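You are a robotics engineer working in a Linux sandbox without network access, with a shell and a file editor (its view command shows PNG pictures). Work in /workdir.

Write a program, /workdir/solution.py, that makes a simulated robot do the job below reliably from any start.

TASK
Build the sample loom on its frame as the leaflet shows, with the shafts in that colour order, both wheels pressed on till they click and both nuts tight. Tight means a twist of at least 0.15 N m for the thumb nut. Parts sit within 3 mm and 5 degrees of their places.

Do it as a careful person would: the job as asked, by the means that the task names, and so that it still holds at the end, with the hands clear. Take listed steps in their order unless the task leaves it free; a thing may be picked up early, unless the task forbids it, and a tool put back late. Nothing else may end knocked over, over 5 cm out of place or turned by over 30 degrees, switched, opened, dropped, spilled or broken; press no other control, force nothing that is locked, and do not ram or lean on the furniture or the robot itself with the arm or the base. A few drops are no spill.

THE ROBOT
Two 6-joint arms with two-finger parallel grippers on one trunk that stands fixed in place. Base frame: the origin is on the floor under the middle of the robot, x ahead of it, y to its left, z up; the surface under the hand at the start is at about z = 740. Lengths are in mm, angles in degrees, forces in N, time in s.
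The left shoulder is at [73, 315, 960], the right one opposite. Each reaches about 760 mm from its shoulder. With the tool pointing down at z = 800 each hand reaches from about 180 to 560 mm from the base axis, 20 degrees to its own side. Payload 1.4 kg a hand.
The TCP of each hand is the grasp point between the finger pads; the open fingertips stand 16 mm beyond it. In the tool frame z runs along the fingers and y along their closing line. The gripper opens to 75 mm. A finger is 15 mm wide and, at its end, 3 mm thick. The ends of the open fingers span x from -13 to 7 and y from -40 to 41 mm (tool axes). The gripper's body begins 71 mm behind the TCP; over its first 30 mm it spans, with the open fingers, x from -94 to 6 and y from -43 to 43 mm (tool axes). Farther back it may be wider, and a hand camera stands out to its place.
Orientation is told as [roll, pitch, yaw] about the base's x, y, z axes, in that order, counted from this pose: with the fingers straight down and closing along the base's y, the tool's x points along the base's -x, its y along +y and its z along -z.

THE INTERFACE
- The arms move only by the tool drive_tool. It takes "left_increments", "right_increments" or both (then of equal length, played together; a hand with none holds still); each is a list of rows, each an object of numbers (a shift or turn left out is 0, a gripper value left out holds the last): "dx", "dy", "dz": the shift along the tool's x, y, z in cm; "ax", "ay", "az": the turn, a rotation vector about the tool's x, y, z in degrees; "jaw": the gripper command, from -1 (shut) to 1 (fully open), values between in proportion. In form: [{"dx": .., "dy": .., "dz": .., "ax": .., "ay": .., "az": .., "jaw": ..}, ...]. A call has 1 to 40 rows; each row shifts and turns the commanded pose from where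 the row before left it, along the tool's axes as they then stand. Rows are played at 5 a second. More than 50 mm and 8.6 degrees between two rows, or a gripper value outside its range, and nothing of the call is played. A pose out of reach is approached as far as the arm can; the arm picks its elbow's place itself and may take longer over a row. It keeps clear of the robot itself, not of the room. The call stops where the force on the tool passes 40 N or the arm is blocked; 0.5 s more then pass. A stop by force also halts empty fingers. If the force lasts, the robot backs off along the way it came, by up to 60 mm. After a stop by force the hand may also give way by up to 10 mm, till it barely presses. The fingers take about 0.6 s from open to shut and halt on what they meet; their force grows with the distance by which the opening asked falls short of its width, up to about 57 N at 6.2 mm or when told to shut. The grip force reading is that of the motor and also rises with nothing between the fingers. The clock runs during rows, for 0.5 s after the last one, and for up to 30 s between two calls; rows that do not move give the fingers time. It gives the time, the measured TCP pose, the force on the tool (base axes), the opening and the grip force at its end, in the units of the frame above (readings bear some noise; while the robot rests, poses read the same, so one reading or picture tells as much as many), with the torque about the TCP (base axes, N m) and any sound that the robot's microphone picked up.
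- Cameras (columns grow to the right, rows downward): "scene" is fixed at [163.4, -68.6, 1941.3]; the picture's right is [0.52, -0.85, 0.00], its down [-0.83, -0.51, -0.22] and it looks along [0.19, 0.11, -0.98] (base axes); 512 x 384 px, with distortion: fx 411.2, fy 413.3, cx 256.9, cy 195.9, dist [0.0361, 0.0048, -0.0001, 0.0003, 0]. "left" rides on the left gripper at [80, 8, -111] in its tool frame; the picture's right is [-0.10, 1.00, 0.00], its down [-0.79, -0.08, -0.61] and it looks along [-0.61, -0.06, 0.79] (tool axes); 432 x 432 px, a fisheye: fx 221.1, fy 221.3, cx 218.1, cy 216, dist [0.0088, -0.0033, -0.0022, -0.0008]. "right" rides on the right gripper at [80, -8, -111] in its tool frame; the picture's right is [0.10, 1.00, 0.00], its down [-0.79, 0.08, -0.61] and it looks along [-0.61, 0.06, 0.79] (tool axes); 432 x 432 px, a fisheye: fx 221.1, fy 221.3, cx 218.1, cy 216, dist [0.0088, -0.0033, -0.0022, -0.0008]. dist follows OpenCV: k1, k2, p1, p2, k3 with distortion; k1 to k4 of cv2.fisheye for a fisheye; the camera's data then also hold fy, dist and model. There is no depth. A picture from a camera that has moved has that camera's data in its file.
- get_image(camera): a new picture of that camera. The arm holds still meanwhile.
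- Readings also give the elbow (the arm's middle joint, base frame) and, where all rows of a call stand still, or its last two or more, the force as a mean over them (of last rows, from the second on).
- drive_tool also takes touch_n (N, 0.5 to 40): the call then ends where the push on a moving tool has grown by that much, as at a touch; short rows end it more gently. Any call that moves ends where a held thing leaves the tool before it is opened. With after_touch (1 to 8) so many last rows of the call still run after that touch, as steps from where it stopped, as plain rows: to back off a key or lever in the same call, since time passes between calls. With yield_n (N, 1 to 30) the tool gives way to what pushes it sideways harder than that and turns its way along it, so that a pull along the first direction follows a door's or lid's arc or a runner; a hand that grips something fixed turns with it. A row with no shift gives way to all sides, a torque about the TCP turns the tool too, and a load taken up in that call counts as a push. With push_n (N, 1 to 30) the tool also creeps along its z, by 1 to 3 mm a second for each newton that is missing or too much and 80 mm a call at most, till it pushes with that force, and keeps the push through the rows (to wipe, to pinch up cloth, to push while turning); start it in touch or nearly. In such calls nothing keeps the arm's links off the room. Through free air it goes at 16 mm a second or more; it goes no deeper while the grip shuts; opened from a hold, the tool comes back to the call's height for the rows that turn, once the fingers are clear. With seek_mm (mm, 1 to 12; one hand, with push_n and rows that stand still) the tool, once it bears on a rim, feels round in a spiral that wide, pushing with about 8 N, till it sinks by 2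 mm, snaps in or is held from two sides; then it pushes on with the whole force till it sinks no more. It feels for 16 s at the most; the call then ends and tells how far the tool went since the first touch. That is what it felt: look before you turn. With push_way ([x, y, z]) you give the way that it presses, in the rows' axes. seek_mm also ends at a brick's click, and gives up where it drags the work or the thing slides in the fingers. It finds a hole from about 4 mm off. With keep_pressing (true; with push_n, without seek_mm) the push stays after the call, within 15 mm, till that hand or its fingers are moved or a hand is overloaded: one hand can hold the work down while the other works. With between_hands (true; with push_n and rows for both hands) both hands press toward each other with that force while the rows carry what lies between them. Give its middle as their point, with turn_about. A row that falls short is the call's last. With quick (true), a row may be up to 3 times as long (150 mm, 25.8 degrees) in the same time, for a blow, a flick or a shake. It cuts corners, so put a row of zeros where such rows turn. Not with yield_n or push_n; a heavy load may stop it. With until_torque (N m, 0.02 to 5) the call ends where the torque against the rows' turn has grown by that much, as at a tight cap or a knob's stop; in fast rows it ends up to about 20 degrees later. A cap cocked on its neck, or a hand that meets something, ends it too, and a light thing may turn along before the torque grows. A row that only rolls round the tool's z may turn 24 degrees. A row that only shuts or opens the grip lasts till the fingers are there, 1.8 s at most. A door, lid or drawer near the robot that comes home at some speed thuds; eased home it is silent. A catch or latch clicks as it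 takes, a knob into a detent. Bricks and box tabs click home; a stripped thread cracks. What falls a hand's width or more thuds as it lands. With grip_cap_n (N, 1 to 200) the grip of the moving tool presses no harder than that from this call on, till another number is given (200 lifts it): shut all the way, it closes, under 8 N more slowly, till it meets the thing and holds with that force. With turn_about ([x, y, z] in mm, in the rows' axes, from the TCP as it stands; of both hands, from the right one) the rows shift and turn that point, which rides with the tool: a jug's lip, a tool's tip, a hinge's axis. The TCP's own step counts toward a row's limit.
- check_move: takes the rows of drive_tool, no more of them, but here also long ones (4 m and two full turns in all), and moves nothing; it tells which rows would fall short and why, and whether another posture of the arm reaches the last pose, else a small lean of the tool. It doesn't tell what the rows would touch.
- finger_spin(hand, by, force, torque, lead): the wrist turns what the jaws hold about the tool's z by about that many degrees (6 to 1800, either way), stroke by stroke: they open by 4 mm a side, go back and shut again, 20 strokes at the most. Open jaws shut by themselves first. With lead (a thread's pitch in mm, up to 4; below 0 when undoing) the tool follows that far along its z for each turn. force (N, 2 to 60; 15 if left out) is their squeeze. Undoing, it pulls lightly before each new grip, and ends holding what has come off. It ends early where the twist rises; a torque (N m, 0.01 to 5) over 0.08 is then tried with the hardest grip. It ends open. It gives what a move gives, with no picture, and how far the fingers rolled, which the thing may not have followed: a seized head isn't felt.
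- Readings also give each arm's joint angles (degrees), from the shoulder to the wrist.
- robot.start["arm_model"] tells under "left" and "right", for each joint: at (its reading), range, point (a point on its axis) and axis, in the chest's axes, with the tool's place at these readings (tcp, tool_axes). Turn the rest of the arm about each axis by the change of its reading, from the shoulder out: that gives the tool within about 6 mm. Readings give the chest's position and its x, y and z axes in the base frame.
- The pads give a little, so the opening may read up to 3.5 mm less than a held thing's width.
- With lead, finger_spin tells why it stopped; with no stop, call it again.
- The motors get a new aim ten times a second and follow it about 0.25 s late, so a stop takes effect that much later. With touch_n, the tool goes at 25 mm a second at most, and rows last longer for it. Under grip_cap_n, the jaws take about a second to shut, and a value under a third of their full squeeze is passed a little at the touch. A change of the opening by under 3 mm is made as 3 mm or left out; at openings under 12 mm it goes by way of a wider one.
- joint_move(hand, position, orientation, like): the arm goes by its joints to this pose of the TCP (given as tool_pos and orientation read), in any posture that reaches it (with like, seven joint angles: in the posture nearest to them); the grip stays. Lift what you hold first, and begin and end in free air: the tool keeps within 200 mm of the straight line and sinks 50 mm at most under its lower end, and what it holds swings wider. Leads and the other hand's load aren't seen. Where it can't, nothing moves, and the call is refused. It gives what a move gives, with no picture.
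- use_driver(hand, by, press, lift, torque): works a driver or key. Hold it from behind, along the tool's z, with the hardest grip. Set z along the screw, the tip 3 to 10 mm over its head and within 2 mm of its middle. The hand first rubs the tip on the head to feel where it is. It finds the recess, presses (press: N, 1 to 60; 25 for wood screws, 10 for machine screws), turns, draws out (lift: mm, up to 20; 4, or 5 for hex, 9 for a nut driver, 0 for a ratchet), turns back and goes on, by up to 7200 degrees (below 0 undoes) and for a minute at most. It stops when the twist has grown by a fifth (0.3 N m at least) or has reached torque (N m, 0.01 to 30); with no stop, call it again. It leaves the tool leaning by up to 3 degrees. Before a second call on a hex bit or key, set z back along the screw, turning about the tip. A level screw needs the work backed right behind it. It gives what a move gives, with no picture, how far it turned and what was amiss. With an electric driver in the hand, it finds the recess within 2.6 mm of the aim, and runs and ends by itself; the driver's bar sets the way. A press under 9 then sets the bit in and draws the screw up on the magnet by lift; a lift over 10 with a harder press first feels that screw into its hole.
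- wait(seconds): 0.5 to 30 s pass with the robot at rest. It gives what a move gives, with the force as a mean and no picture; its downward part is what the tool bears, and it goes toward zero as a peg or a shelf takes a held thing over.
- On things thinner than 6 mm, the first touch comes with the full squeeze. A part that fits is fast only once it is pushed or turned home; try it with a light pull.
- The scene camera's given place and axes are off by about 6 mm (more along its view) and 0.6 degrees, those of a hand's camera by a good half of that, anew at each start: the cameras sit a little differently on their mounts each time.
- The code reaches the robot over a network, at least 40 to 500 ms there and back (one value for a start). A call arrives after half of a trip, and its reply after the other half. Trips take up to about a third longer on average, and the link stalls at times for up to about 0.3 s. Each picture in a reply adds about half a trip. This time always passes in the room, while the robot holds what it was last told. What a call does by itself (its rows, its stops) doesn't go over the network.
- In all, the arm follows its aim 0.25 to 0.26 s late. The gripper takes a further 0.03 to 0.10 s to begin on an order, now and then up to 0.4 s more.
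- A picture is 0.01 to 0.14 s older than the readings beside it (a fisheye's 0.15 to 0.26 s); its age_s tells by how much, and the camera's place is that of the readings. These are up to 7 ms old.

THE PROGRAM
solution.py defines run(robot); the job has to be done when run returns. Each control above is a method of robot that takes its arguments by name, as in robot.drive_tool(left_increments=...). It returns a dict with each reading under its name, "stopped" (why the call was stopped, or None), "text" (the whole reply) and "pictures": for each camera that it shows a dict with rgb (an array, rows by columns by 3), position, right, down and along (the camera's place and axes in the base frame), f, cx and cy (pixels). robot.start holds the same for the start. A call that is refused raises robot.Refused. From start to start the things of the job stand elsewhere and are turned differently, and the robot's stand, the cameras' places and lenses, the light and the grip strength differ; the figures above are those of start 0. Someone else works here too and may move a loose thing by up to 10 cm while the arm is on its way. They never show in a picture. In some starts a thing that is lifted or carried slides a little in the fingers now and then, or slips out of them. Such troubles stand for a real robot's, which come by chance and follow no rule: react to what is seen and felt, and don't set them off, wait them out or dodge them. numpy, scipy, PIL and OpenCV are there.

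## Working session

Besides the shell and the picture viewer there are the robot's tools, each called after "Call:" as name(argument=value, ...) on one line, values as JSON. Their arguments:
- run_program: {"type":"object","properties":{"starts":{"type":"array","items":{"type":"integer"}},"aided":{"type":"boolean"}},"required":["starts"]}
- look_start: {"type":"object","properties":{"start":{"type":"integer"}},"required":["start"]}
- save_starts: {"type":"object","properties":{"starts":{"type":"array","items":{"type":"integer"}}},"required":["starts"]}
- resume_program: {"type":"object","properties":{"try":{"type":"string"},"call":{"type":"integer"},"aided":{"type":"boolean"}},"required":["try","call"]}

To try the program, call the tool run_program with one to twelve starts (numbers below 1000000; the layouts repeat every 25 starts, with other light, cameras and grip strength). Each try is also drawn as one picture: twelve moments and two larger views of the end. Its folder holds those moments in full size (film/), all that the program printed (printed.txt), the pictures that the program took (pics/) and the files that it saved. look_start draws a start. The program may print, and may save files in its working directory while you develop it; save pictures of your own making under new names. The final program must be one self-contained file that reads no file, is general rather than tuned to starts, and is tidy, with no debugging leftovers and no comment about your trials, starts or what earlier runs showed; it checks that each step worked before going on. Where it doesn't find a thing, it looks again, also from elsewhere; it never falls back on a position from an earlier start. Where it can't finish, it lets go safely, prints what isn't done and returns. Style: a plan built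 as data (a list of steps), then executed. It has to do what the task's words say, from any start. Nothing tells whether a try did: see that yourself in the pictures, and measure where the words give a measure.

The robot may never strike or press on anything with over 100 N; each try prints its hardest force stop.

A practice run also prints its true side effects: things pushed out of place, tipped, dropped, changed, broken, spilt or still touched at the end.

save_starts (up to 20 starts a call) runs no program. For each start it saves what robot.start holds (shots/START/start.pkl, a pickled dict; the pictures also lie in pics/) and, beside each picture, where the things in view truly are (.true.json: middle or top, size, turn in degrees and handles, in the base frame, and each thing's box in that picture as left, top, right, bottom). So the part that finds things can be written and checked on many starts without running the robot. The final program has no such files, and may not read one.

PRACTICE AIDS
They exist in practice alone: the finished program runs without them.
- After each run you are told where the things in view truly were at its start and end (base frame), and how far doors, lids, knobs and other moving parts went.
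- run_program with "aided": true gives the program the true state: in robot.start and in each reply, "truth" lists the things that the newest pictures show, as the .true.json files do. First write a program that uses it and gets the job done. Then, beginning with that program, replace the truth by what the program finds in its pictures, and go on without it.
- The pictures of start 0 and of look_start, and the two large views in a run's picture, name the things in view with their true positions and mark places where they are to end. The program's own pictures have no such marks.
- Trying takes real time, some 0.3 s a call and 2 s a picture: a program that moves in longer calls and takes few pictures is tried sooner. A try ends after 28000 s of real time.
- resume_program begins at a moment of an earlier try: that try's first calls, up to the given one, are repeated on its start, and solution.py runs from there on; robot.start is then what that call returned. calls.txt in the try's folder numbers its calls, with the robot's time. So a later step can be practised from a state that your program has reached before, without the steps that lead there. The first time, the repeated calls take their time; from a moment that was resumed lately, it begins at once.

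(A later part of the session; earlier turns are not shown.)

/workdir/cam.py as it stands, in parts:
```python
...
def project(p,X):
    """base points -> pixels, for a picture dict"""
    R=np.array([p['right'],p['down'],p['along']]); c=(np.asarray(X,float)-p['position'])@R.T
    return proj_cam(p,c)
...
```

View /workdir/v/a.png

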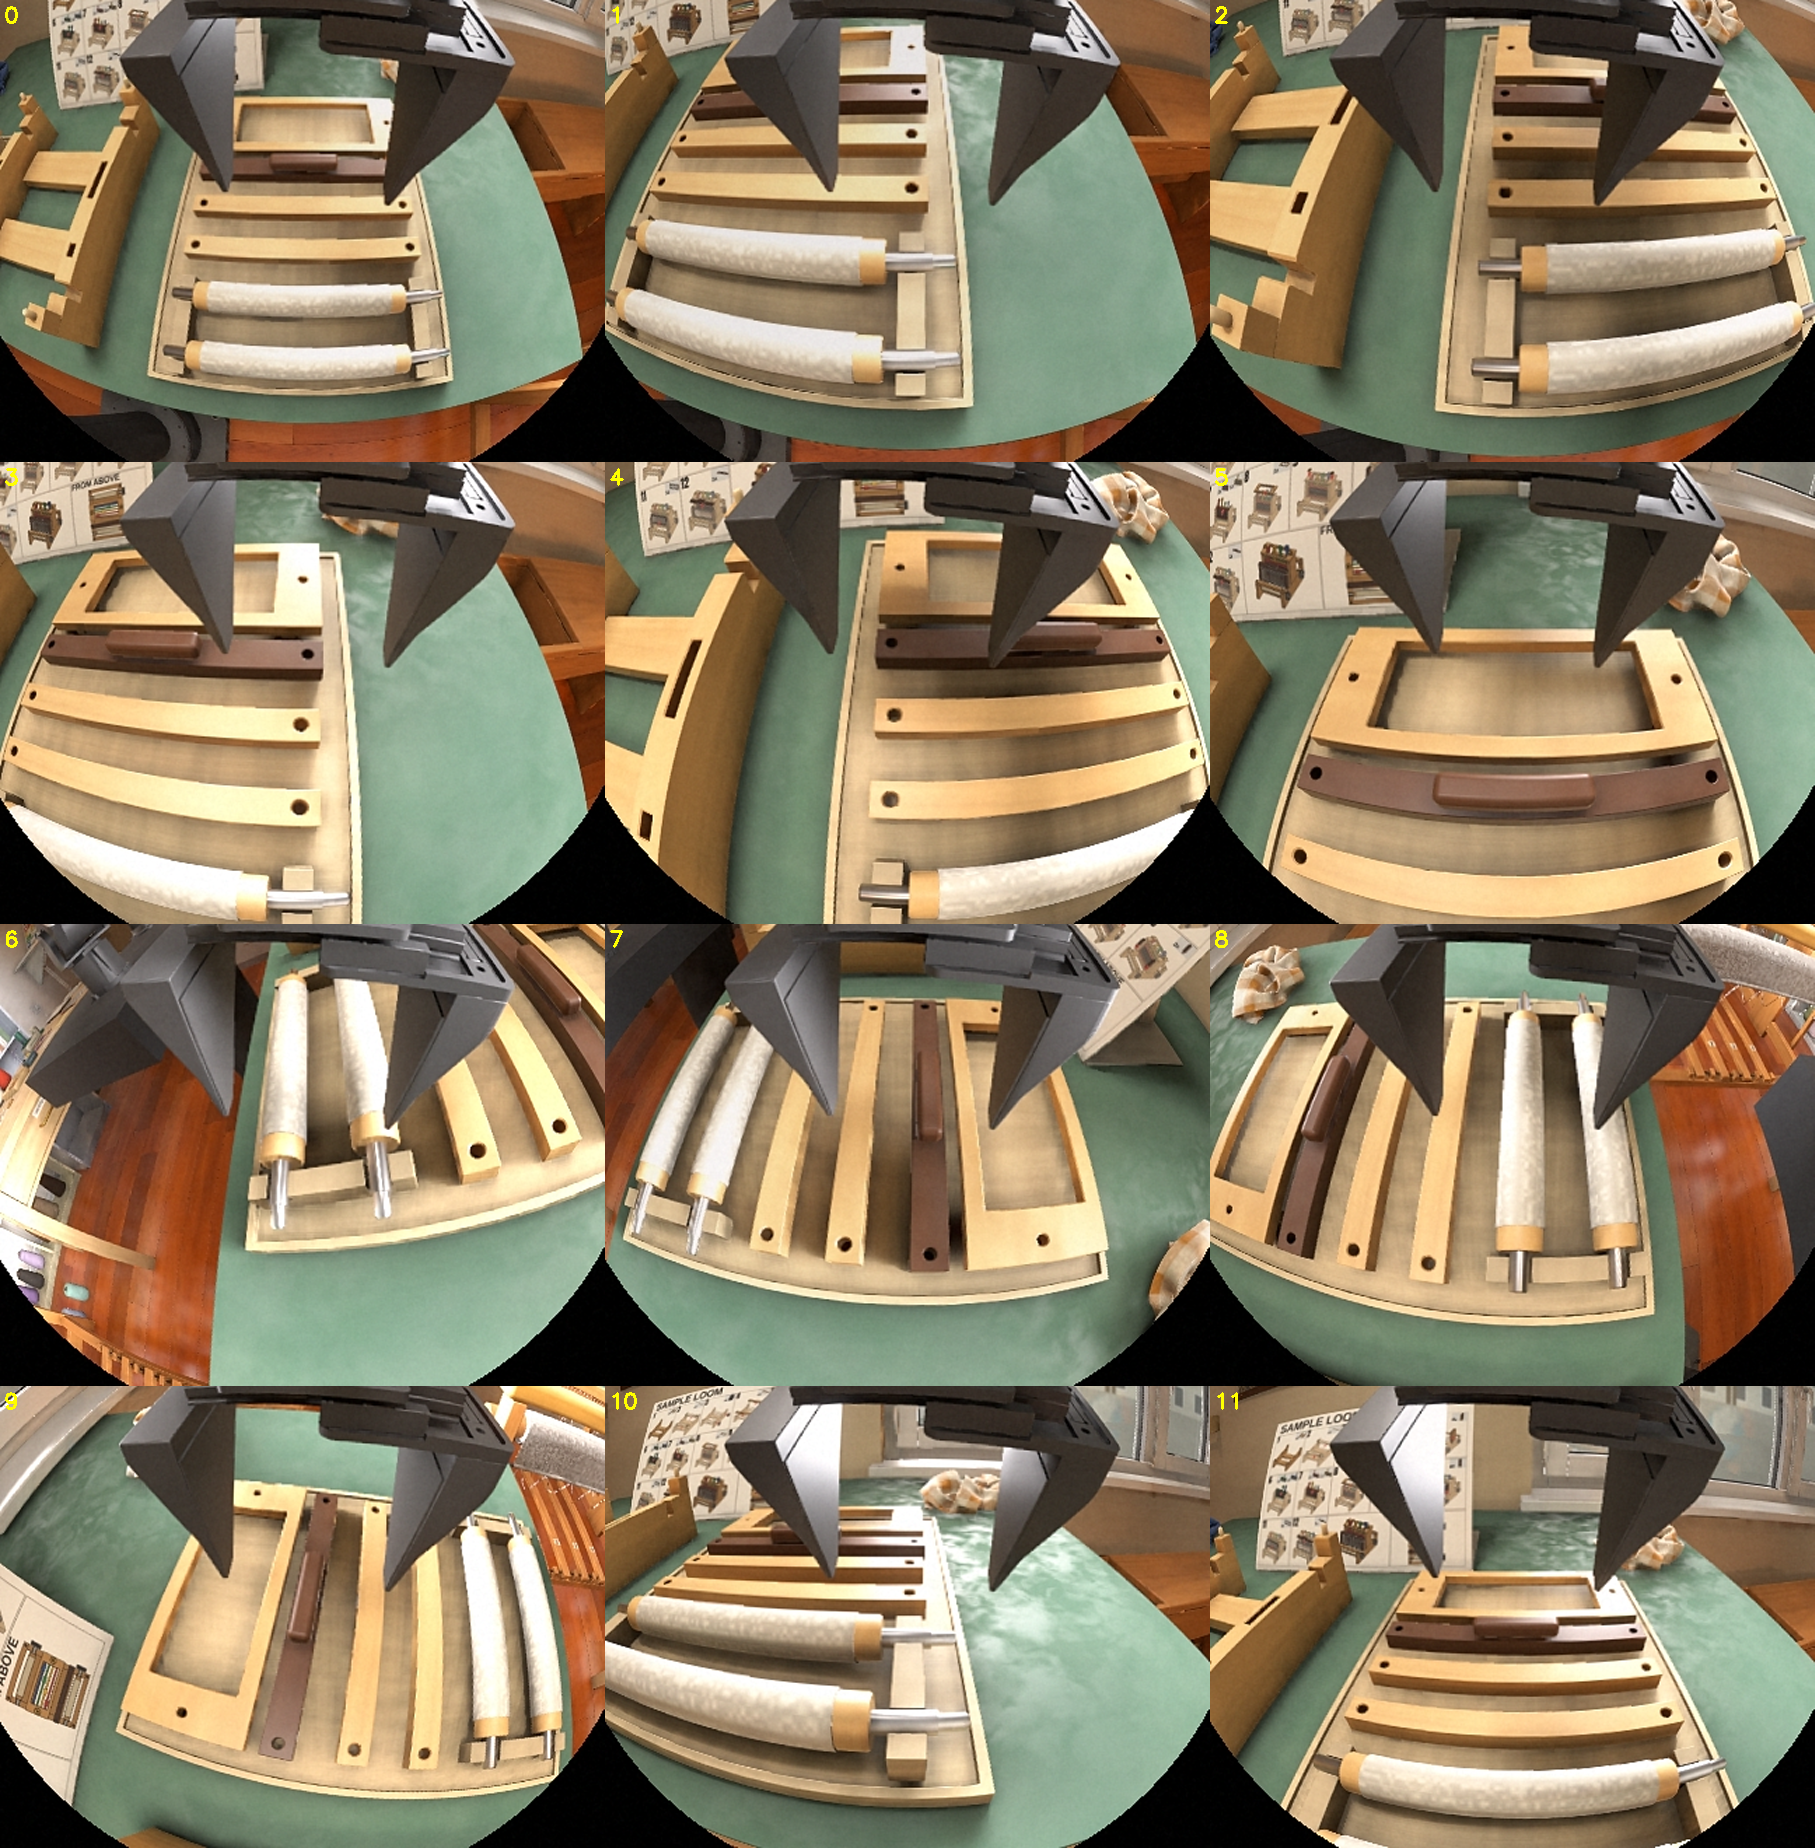

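View /workdir/v/b.png

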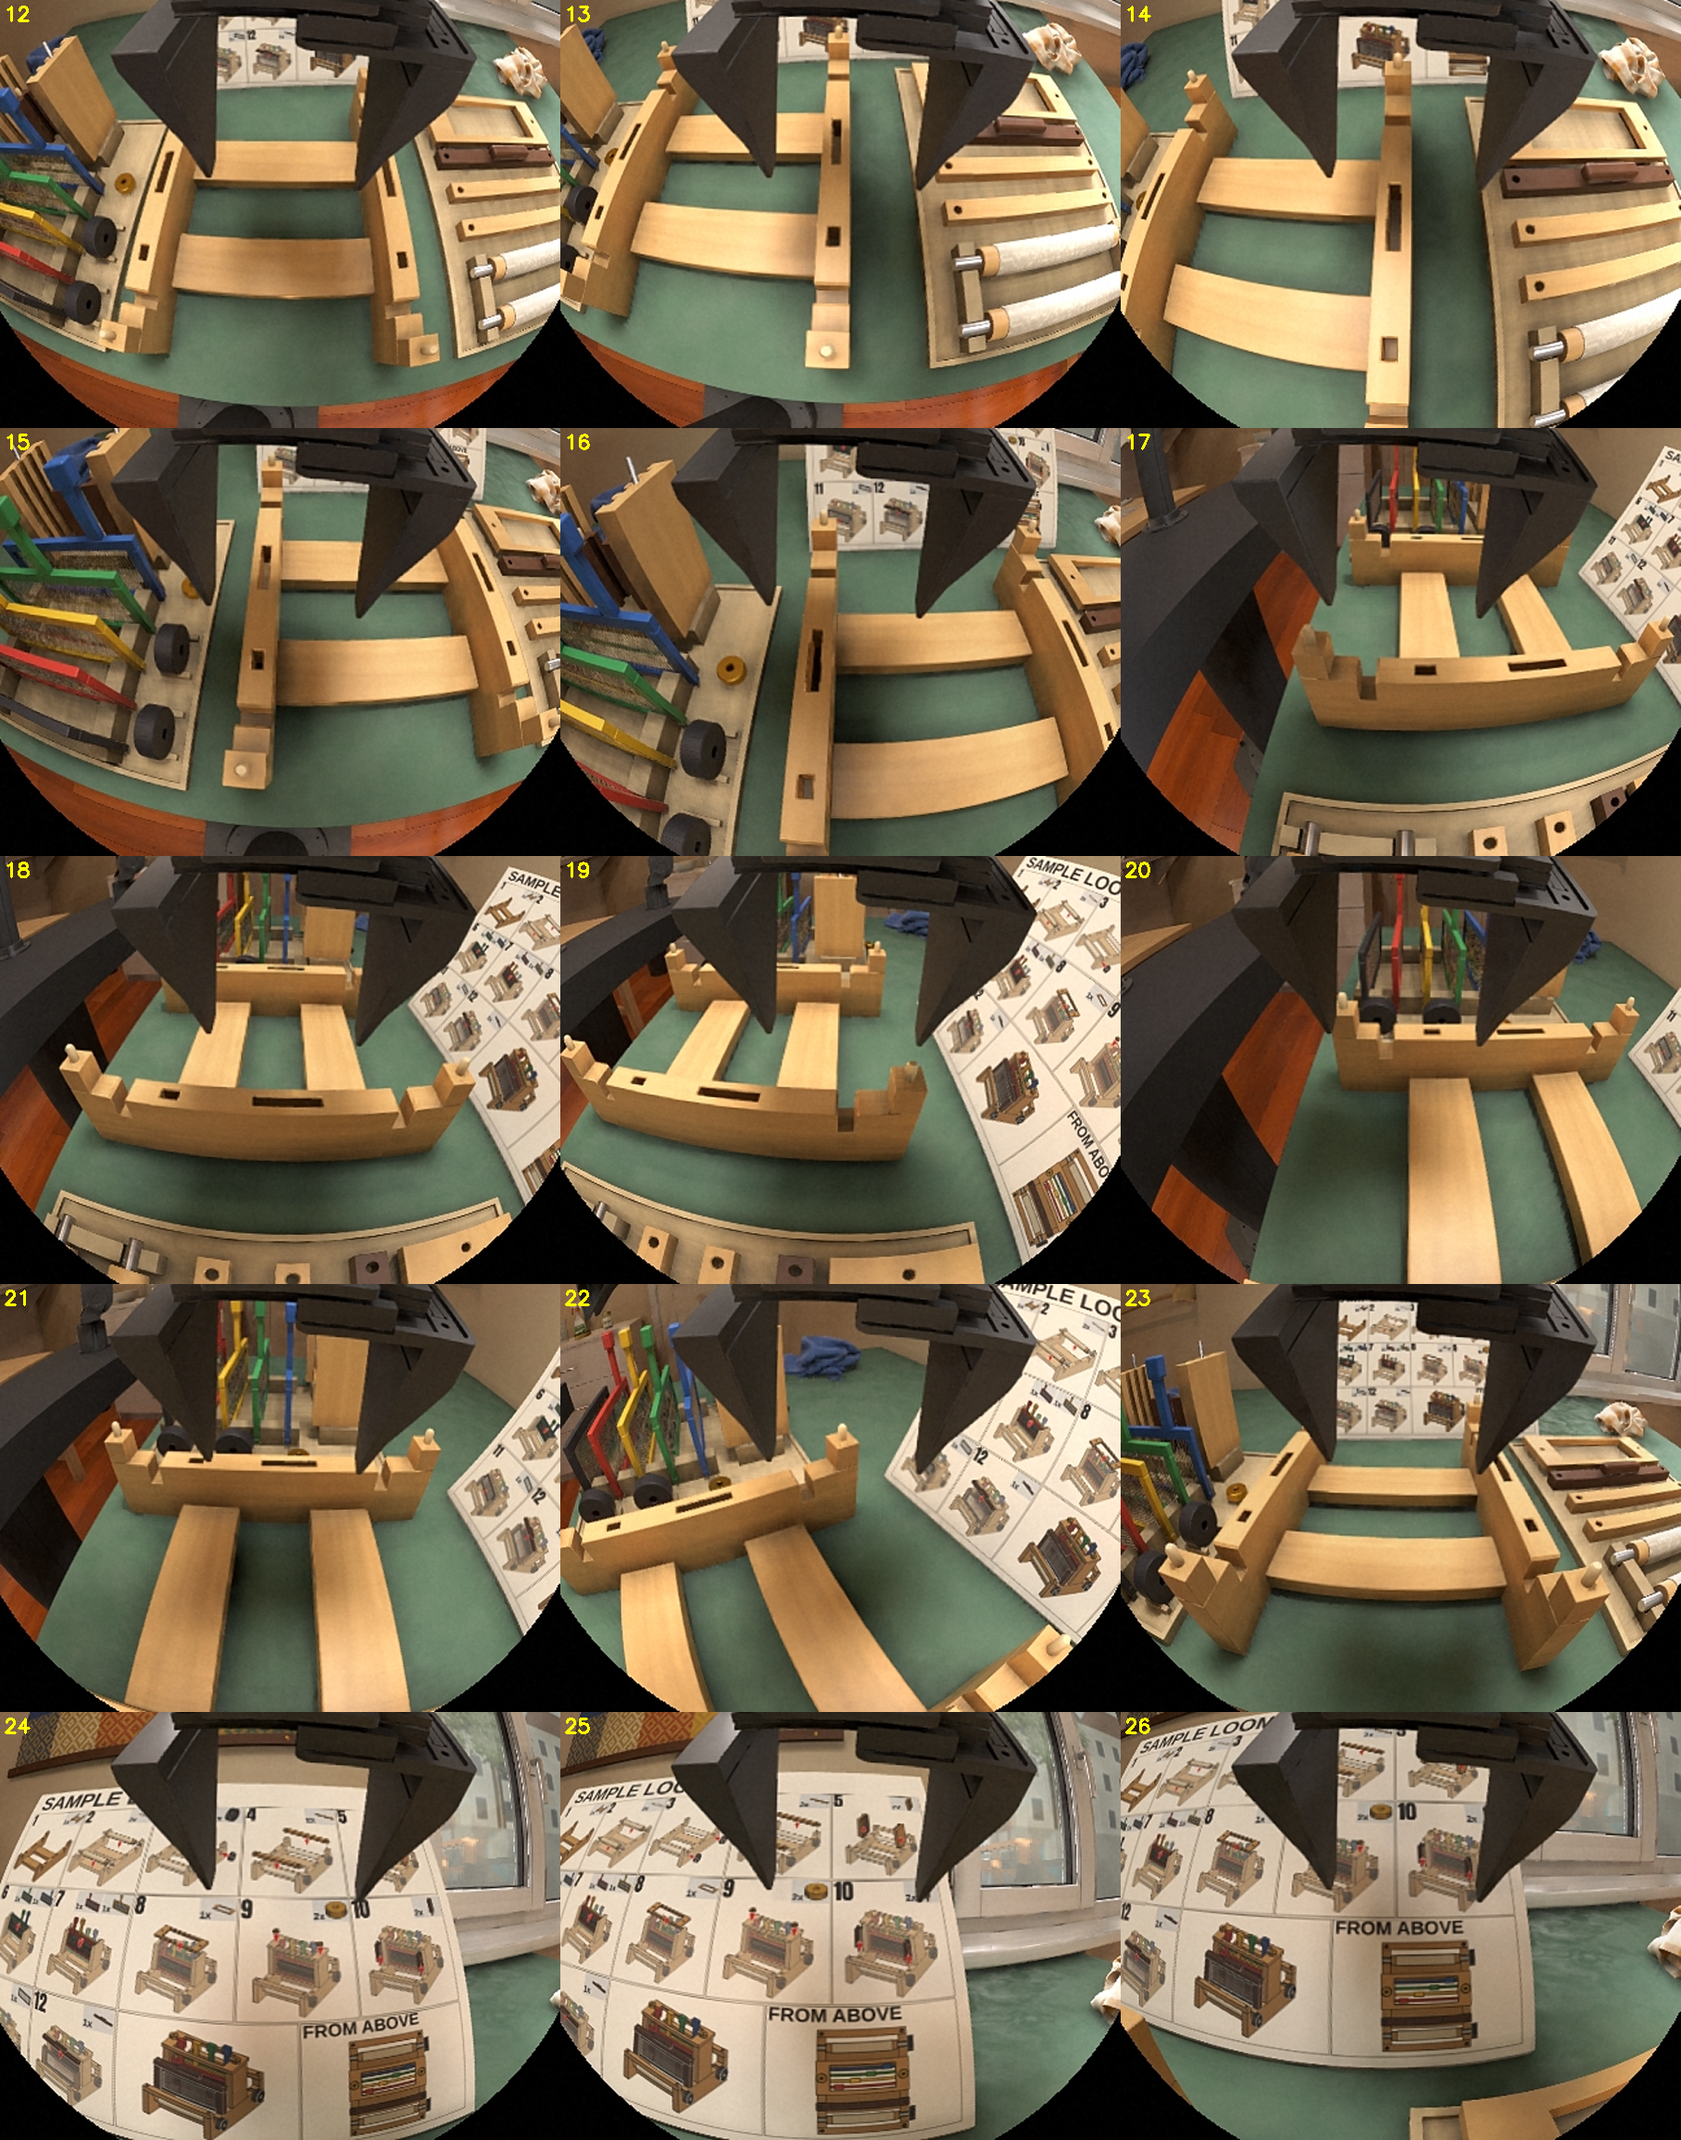

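View /workdir/v/c.png

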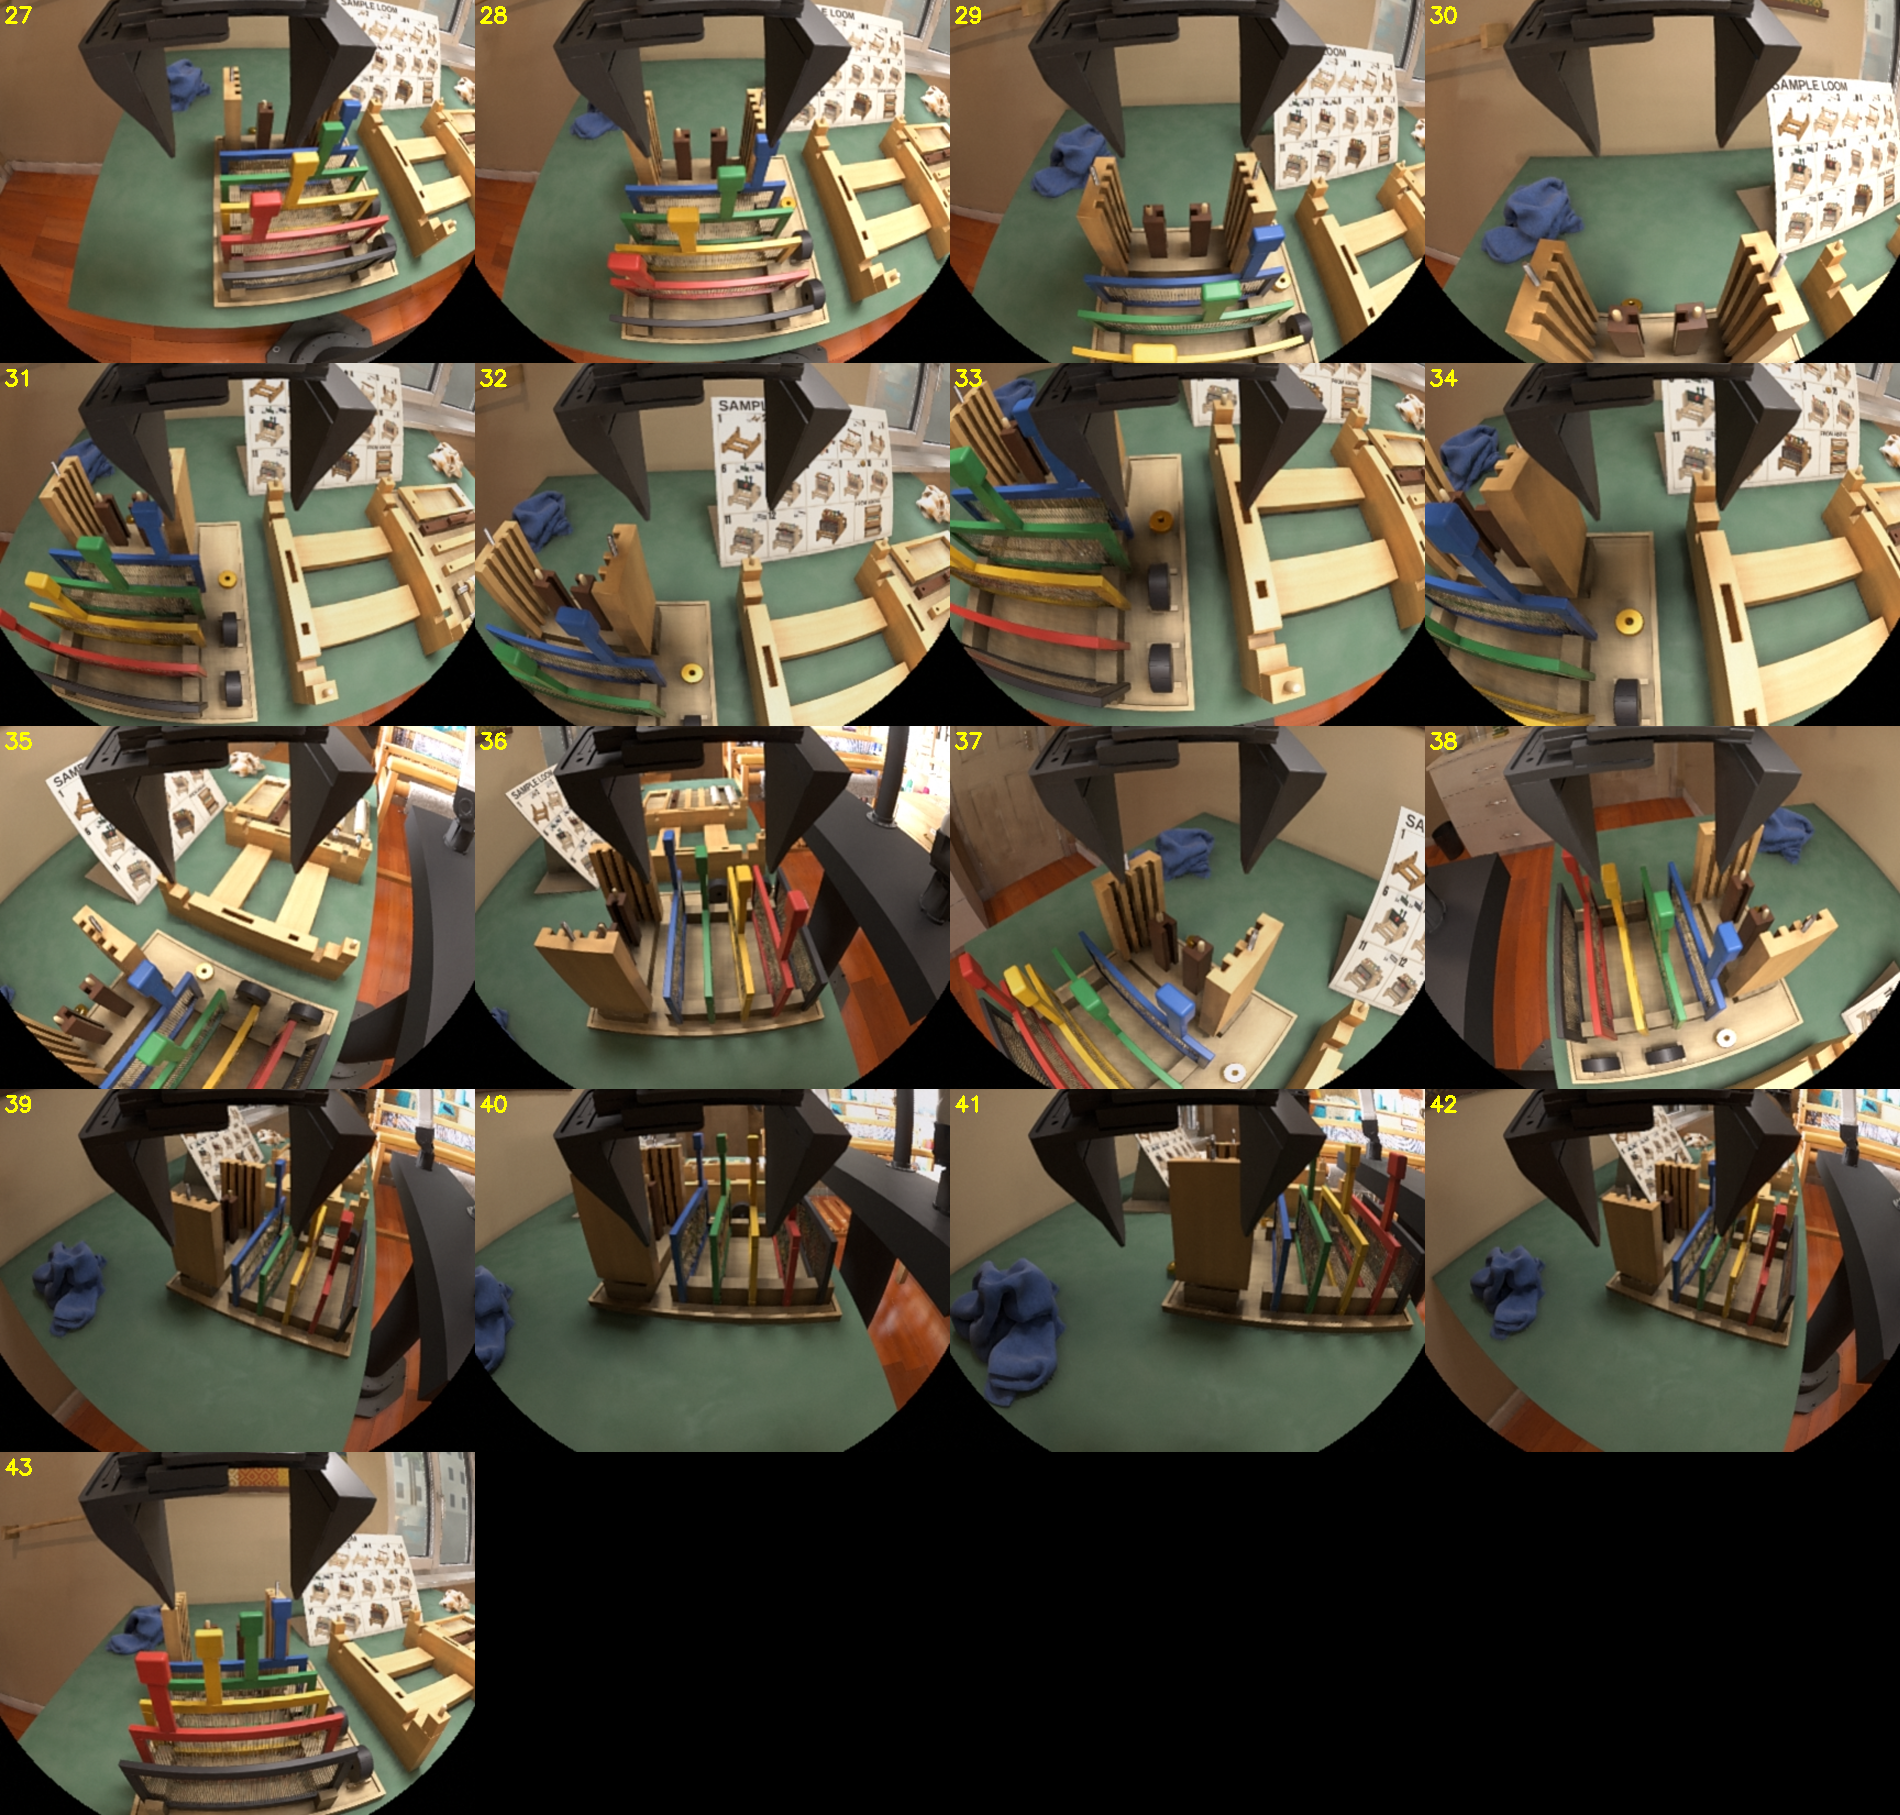

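```bash
mkdir -p /workdir/src; cd /workdir/src; cat > geo.py <<'EOF'
import cv2
import numpy as np
from scipy.spatial.transform import Rotation

# ---------------------------------------------------------------- rigid poses (mm, radians inside)
DEG = np.pi / 180
X, Y, Z = np.eye(3)
POINTING_DOWN = np.diag([-1.0, 1.0, -1.0])


def rot(vector):
    return cv2.Rodrigues(np.asarray(vector, float))[0]


def rotvec(matrix):
    return Rotation.from_matrix(matrix).as_rotvec()


def pose(position=(0, 0, 0), turn=None):
    out = np.eye(4)
    out[:3, 3] = position
    if turn is not None:
        out[:3, :3] = turn
    return out


def yawed(x, y, z, degrees=0.0):
    return pose((x, y, z), rot(Z * degrees * DEG))


def inv(t):
    return pose(-t[:3, :3].T @ t[:3, 3], t[:3, :3].T)


def apply(t, points):
    return np.asarray(points, float) @ t[:3, :3].T + t[:3, 3]


def nudged(t, twist):
    """The pose t, shifted and turned along its own axes."""
    return t @ pose(twist[:3], rot(twist[3:]))


def offset(a, b):
    """The twist that nudges pose a onto pose b."""
    d = inv(a) @ b
    return np.r_[d[:3, 3], rotvec(d[:3, :3])]


def shifted(t, shift):
    return pose(t[:3, 3] + shift, t[:3, :3])


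def unit(v):
    return v / (np.linalg.norm(v, axis=-1, keepdims=True) + 1e-12)
EOF
cat > shapes.py <<'EOF'
from geo import *

# ---------------------------------------------------------------- solids made of boxes and cylinders
COLOURS = {
    "table": (88, 125, 98), "wood": (225, 175, 110), "tray": (195, 165, 120), "peg": (240, 205, 150),
    "dark": (105, 65, 52), "cloth": (228, 215, 195), "steel": (165, 158, 150), "black": (48, 43, 42),
    "brass": (205, 150, 35), "hole": (45, 28, 15), "red": (190, 55, 48), "yellow": (225, 170, 40),
    "green": (62, 140, 65), "blue": (55, 90, 160), "wires": (110, 95, 70),
}
MATERIALS = list(COLOURS)


def box(material, x, y, z):
    return MATERIALS.index(material), -1, np.sort(np.array([x, y, z], float), 1).T


def rod(material, axis, centre, radius, span):
    """A cylinder along an axis; centre gives the two other coordinates."""
    limits = [(c - radius, c + radius) for c in centre]
    limits.insert(axis, span)
    return MATERIALS.index(material), axis, np.sort(np.array(limits, float), 1).T


def both(half):
    return -half, half


class Shape:
    def __init__(self, solids, spacing=5.0):
        self.material = np.array([s[0] for s in solids])
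        self.axis = np.array([s[1] for s in solids])
        self.lo = np.array([s[2][0] for s in solids])
        self.hi = np.array([s[2][1] for s in solids])
        self.spacing = spacing
        self.edges = self._fixed_edges()

    def _along(self, length):
        n = max(1, int(round(length / self.spacing)), 2 if length > 5 else 1)
        return (np.arange(n) + 0.5) / n

    def _material_at(self, points):
        u = (points[:, None] - self.lo) / (self.hi - self.lo) * 2 - 1
        inside = (np.abs(u) < 1).all(2)
        across = np.arange(3) != self.axis[:, None]
        inside &= (self.axis < 0) | ((u * u * across).sum(2) < 1)
        return np.where(inside.any(1), self.material[inside.argmax(1)], -1)

    def _fixed_edges(self):
        """Samples (solid, place within its box, tangent) of the edges that show on the surface."""
        rows = []
        for k, (axis, size) in enumerate(zip(self.axis, self.hi - self.lo)):
            for a in range(3) if axis < 0 else [axis]:
                ea, eb, ec = np.roll(np.eye(3), -a, 0)
                if axis < 0:
                    rows += [np.r_[k, s * ea + i * eb + j * ec, ea, eb]
                             for s in self._along(size[a]) for i in (0, 1) for j in (0, 1) if size[a] > 2.5]
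                    continue
                n = max(10, int(np.pi * (size @ eb) / self.spacing * 1.3))
                for angle in np.arange(n) * 2 * np.pi / n:
                    out = np.cos(angle) * eb + np.sin(angle) * ec
                    rows += [np.r_[k, end * ea + (eb + ec + out) / 2, np.cross(ea, out), out] for end in (0, 1)]
        rows = np.array(rows)
        points = self.points(rows)
        u, v = rows[:, 7:10] * 0.08, np.cross(rows[:, 4:7], rows[:, 7:10]) * 0.08
        a, b, c, d = (self._material_at(points + i * u + j * v) for i, j in ((1, 1), (1, -1), (-1, -1), (-1, 1)))
        keep = ~((a == b) & (c == d) | (a == d) & (b == c)) & (np.min([a, b, c, d], 0) < 0)
        _, first = np.unique(np.round(points[keep] / 0.7), axis=0, return_index=True)
        return rows[keep][np.sort(first), :7]

    def points(self, rows):
        k = rows[:, 0].astype(int)
        return self.lo[k] + rows[:, 1:4] * (self.hi[k] - self.lo[k])

    def outline(self, eye):
        """Edge samples as seen from a point: the fixed ones and the cylinders' flanks."""
        rows = [self.edges]
        for k in np.flatnonzero((self.axis >= 0) & (self.material != MATERIALS.index("hole"))):
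            size, ea = self.hi[k] - self.lo[k], np.eye(3)[self.axis[k]]
            to_eye = (eye - (self.lo[k] + self.hi[k]) / 2) * (1 - ea)
            ratio = size[self.axis[k] - 1] / 2 / (np.linalg.norm(to_eye) + 1e-9)
            if ratio < 0.9:
                s = self._along(size @ ea)[:, None]
                for side in both(np.sqrt(1 - ratio ** 2)):
                    out = ratio * unit(to_eye) + side * np.cross(ea, unit(to_eye))
                    rows.append(np.c_[np.full(len(s), k), s * ea + (1 - ea + out) / 2, np.tile(ea, (len(s), 1))])
        return np.vstack(rows)

    def cast(self, eye, rays):
        """The rays that hit, and for each its distance, material and surface normal."""
        recip = 1 / np.where(np.abs(rays) < 1e-9, 1e-9, rays)
        a, b = (self.lo.min(0) - eye) * recip, (self.hi.max(0) - eye) * recip
        some = np.flatnonzero(np.maximum(np.minimum(a, b).max(1), 0) < np.maximum(a, b).min(1))
        rays, recip = rays[some], recip[some].T[:, :, None].astype(np.float32)
        a = (self.lo - eye).T[:, None].astype(np.float32) * recip
        b = (self.hi - eye).T[:, None].astype(np.float32) * recip
        enter, leave = np.minimum(a, b), np.maximum(a, b)
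        for k in np.flatnonzero(self.axis >= 0):
            across = np.arange(3) != self.axis[k]
            d, o = rays[:, across], (eye - (self.lo[k] + self.hi[k]) / 2)[across]
            dd, od = (d * d).sum(1) + 1e-12, d @ o
            square = od * od - dd * (o @ o - ((self.hi[k] - self.lo[k])[across][0] / 2) ** 2)
            half = np.where(square > 0, np.sqrt(np.abs(square)), -1.0)
            enter[across, :, k], leave[across, :, k] = (-od - half) / dd, (-od + half) / dd
        near = enter.max(0)
        near[(near > leave.min(0)) | (near < 0)] = np.inf
        k = near.argmin(1)
        hit = np.flatnonzero(np.isfinite(near[np.arange(len(k)), k]))
        k, rays = k[hit], rays[hit]
        distance, face = near[hit, k], enter[:, hit, k].argmax(0)
        normal = -np.eye(3)[face] * np.sign(rays)
        radial = (eye + rays * distance[:, None] - (self.lo[k] + self.hi[k]) / 2) * (np.arange(3) != self.axis[k, None])
        flank = (self.axis[k] >= 0) & (face != self.axis[k])
        return some[hit], distance, self.material[k], np.where(flank[:, None], unit(radial), normal)
EOF
cat > vis.py <<'EOF'
from shapes import *

# ---------------------------------------------------------------- pictures and edge matching
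TABLE_Z = 740.0
LOG_COLOURS = np.log(np.array(list(COLOURS.values()), float) + 12)
TO_LIGHT_AND_HUE = np.array([[0.35, 0.45, 0.2], [1, -1, 0], [0.35, 0.35, -0.7]])
FUZZY = [MATERIALS.index(m) for m in ("steel", "brass", "wires")]


class Picture:
    """A hand camera's fisheye picture. Points and rays are in the camera's axes."""

    def __init__(self, data, hidden=None):
        self.rgb = np.asarray(data["rgb"])
        self.focal = np.array([data["f"], data["fy"]])
        self.centre = np.array([data["cx"], data["cy"]])
        self.angles = np.linspace(0, 1.6, 801)
        self.radii = self.angles * (1 + sum(k * self.angles ** (2 * i + 2) for i, k in enumerate(data["dist"])))
        self.smooth = cv2.GaussianBlur(self.rgb.astype(np.float32), (0, 0), 0.6)
        rows, cols = self.rgb.shape[:2]
        free = np.hypot(*np.meshgrid(np.arange(cols) - data["cx"], np.arange(rows) - data["cy"])) < 0.545 * cols
        free[[0, -1]] = free[:, [0, -1]] = False
        if hidden is not None:
            free &= ~hidden(self)
        self.room = cv2.distanceTransform(free.astype(np.uint8), cv2.DIST_L2, 3)

    def project(self, points):
        across = np.hypot(points[..., 0], points[..., 1]) + 1e-9
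        radius = np.interp(np.arctan2(across, points[..., 2]), self.angles, self.radii)
        return points[..., :2] * (radius / across)[..., None] * self.focal + self.centre

    def rays(self, pixels):
        flat = (pixels - self.centre) / self.focal
        angle = np.interp(np.linalg.norm(flat, axis=-1), self.radii, self.angles)[..., None]
        return np.concatenate([unit(flat) * np.sin(angle), np.cos(angle)], -1)

    @staticmethod
    def sample(image, pixels):
        pixels = pixels.astype(np.float32)
        return cv2.remap(image, pixels[..., 0], pixels[..., 1], cv2.INTER_LINEAR)

    def clearance(self, pixels):
        """How far pixels lie from the rim of the picture and from the hand itself."""
        col, row = np.clip(np.round(pixels).astype(int), 0, np.array(self.room.shape[::-1]) - 1).T
        return self.room[row, col].T


def cast(bodies, camera, rays):
    """What the rays meet: distance, body number (-1 for the table), material and normal."""
    rays = rays @ camera[:3, :3].T
    distance = np.minimum((camera[2, 3] - TABLE_Z) / np.maximum(-rays[:, 2], 1e-6), 5000)
    who, material, normal = np.full(len(rays), -1), np.zeros(len(rays), int), np.tile(Z, (len(rays), 1))
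    for number, (shape, place) in enumerate(bodies):
        hit, d, m, n = shape.cast(apply(inv(place), camera[:3, 3]), rays @ place[:3, :3])
        nearer = d < distance[hit]
        hit = hit[nearer]
        distance[hit], who[hit], material[hit], normal[hit] = d[nearer], number, m[nearer], n[nearer] @ place[:3, :3].T
    return distance, who, material, normal


def visible_edges(picture, camera, bodies, wanted, gap=2.5):
    """Edge samples of the wanted bodies that should show cleanly, with the colour step expected across each."""
    found = []
    for number in wanted:
        shape, place = bodies[number]
        local = inv(camera) @ place
        rows = shape.outline(inv(local)[:3, 3])
        points = apply(local, shape.points(rows))
        pixels = picture.project(points)
        tangent = picture.project(points + 0.5 * rows[:, 4:7] @ local[:3, :3].T) - pixels
        keep = (picture.clearance(pixels) > 3) & (points[:, 2] > 20) & (np.linalg.norm(tangent, axis=1) > 0.08)
        cells = np.c_[pixels[keep] // gap, np.round(unit(tangent[keep])), np.linalg.norm(points[keep], axis=1) // 6]
        keep = np.flatnonzero(keep)[np.unique(cells, axis=0, return_index=True)[1]]
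        found.append((np.full(len(keep), number), rows[keep], shape.points(rows[keep]), pixels[keep],
                      unit(tangent[keep])[:, ::-1] * (1, -1), np.linalg.norm(points[keep], axis=1)))
    names = "body", "row", "point", "pixel", "normal", "range"
    edges = {name: np.concatenate([f[i] for f in found]) for i, name in enumerate(names)}

    def beside(px):
        spots = edges["pixel"] + np.array(both(px))[:, None, None] * edges["normal"]
        return [a.reshape(2, len(edges["body"]), *a.shape[1:]) for a in cast(bodies, camera, picture.rays(spots).reshape(-1, 3))]

    distance, who = beside(0.15)[:2]
    keep = ((who == edges["body"]) & (np.abs(distance - edges["range"]) < 2.5)).any(0) & (distance.min(0) > edges["range"] - 3)
    edges = {name: values[keep] for name, values in edges.items()}
    (distance, who, material, normal), (_, who_far, material_far, normal_far) = beside(0.5), beside(2.2)
    clean = ((who == who_far) & (material == material_far) & ((normal * normal_far).sum(2) > 0.6)).all(0)
    look = LOG_COLOURS[material] @ TO_LIGHT_AND_HUE.T
    look[..., 0] += 0.45 * (normal_far[..., 2] - 1)
    edges["step"] = look[1] - look[0]
    edges["vague"] = np.isin(material, FUZZY).any(0) | (distance.max(0) > 900)
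    distinct = (material[0] != material[1]) | ((normal[0] * normal[1]).sum(1) < 0.5) | (np.abs(distance[0] - distance[1]) > 8)
    keep = clean & distinct
    return {name: values[keep] for name, values in edges.items()}


def edge_candidates(picture, edges, reach, count=4):
    """Colour steps across each edge sample: their offsets (px) and how well each suits the expected step."""
    offsets = np.arange(-reach - 2, reach + 2.1, 0.5)
    normal = edges["normal"][:, None]
    line = edges["pixel"][:, None] + offsets[:, None] * normal
    colour = sum(picture.sample(picture.smooth, line + s * normal[..., ::-1] * (1, -1)) for s in (-1.2, 0, 1.2)) / 3
    slope = np.linalg.norm(colour[:, 2:] - colour[:, :-2], axis=2)[:, 2:-2]
    look = np.log(colour + 12) @ TO_LIGHT_AND_HUE.T
    step = look[:, 8:] - look[:, :-8]
    before, here, after = slope[:, :-2], slope[:, 1:-1], slope[:, 2:]
    expected = edges["step"][:, None]
    spread = np.array([0.33, 0.07, 0.08]) + np.array([0.2, 0.3, 0.3]) * np.abs(expected) + 0.3 * edges["vague"][:, None, None]
    misfit = (((step - 0.85 * expected) / spread) ** 2).sum(2)
    strength = (step * step * (1, 3, 3)).sum(2)
    suits = strength / (strength + 0.15 ** 2) * (1 + misfit / 6) ** -3
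    suits *= (here > before) & (here >= after) & (here > 2.0) & (picture.clearance(line[:, 4:-4]) > 2)
    exact = offsets[4:-4] + 0.25 * (before - after) / np.minimum(before - 2 * here + after, -1e-6)
    best = np.argsort(-suits, 1)[:, :count]
    return np.take_along_axis(exact, best, 1), np.take_along_axis(suits, best, 1)


def edge_rows(picture, local, edges, pick):
    """Offsets (px) of edge samples from where they were looked for, and their change with a nudge of the body."""
    points, normal = edges["point"][pick], edges["normal"][pick]
    seen = apply(local, points)
    pixels = picture.project(seen)
    gradient = np.stack([((picture.project(seen + 0.1 * axis) - pixels) * normal).sum(1) * 10 for axis in local[:3, :3].T], 1)
    return ((pixels - edges["pixel"][pick]) * normal).sum(1), np.c_[gradient, np.cross(points, gradient)]
EOF
cd /workdir; cat > ortho.py <<'EOF'
import sys; sys.path.insert(0,'/workdir/src')
from vis import *
import pickle
def campose(p): return pose(p['position'],Rotation.from_matrix(np.array([p['right'],p['down'],p['along']]).T).as_matrix())
def ortho(p,cam,T,axes,r0,r1,level,s=3,grid=10):
    """plane view in body T: axes=(i,j) horizontal / vertical axis; r0,r1 ranges"""
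    P=Picture(p); i,j=axes;k=3-i-j
    u=np.arange(r0[0],r0[1],np.sign(r0[1]-r0[0])/s); v=np.arange(r1[0],r1[1],np.sign(r1[1]-r1[0])/s)
    G=np.zeros((len(v),len(u),3));G[...,i]=u;G[...,j]=v[:,None];G[...,k]=level
    uv=P.project(apply(inv(cam)@T,G)).astype(np.float32)
    im=cv2.remap(np.ascontiguousarray(P.rgb[:,:,::-1]),uv[...,0],uv[...,1],cv2.INTER_CUBIC)
    o=im.copy()
    for a in range(int(np.ceil(min(r0)/grid))*grid,int(max(r0))+1,grid):
        x=int(round(abs(a-r0[0])*s)); cv2.line(o,(x,0),(x,len(v)),(255,255,0),1)
        if a%(2*grid)==0: cv2.putText(im,str(a),(x+1,12),0,0.4,(255,255,255),1);cv2.putText(o,str(a),(x+1,12),0,0.4,(255,255,255),1)
    for a in range(int(np.ceil(min(r1)/grid))*grid,int(max(r1))+1,grid):
        y=int(round(abs(a-r1[0])*s)); cv2.line(o,(0,y),(len(u),y),(255,255,0),1)
        if a%(2*grid)==0: cv2.putText(im,str(a),(1,y-1),0,0.4,(255,255,255),1);cv2.putText(o,str(a),(1,y-1),0,0.4,(255,255,255),1)
    return cv2.addWeighted(im,0.7,o,0.3,0)
EOF
python3 -c "
from ortho import *
L=pickle.load(open('runs/006_start3/log.pkl','rb'))
T=yawed(445,-112,740)
a=ortho(L[18][2],campose(L[18][2]),T,(0,2),(-200,200),(130,-20),-125)
b=ortho(L[12][2],campose(L[12][2]),T,(0,1),(-200,200),(150,-150),60)
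cv2.imwrite('v/a.png',np.vstack([a,b]))
"
```

```text
(no output)
```

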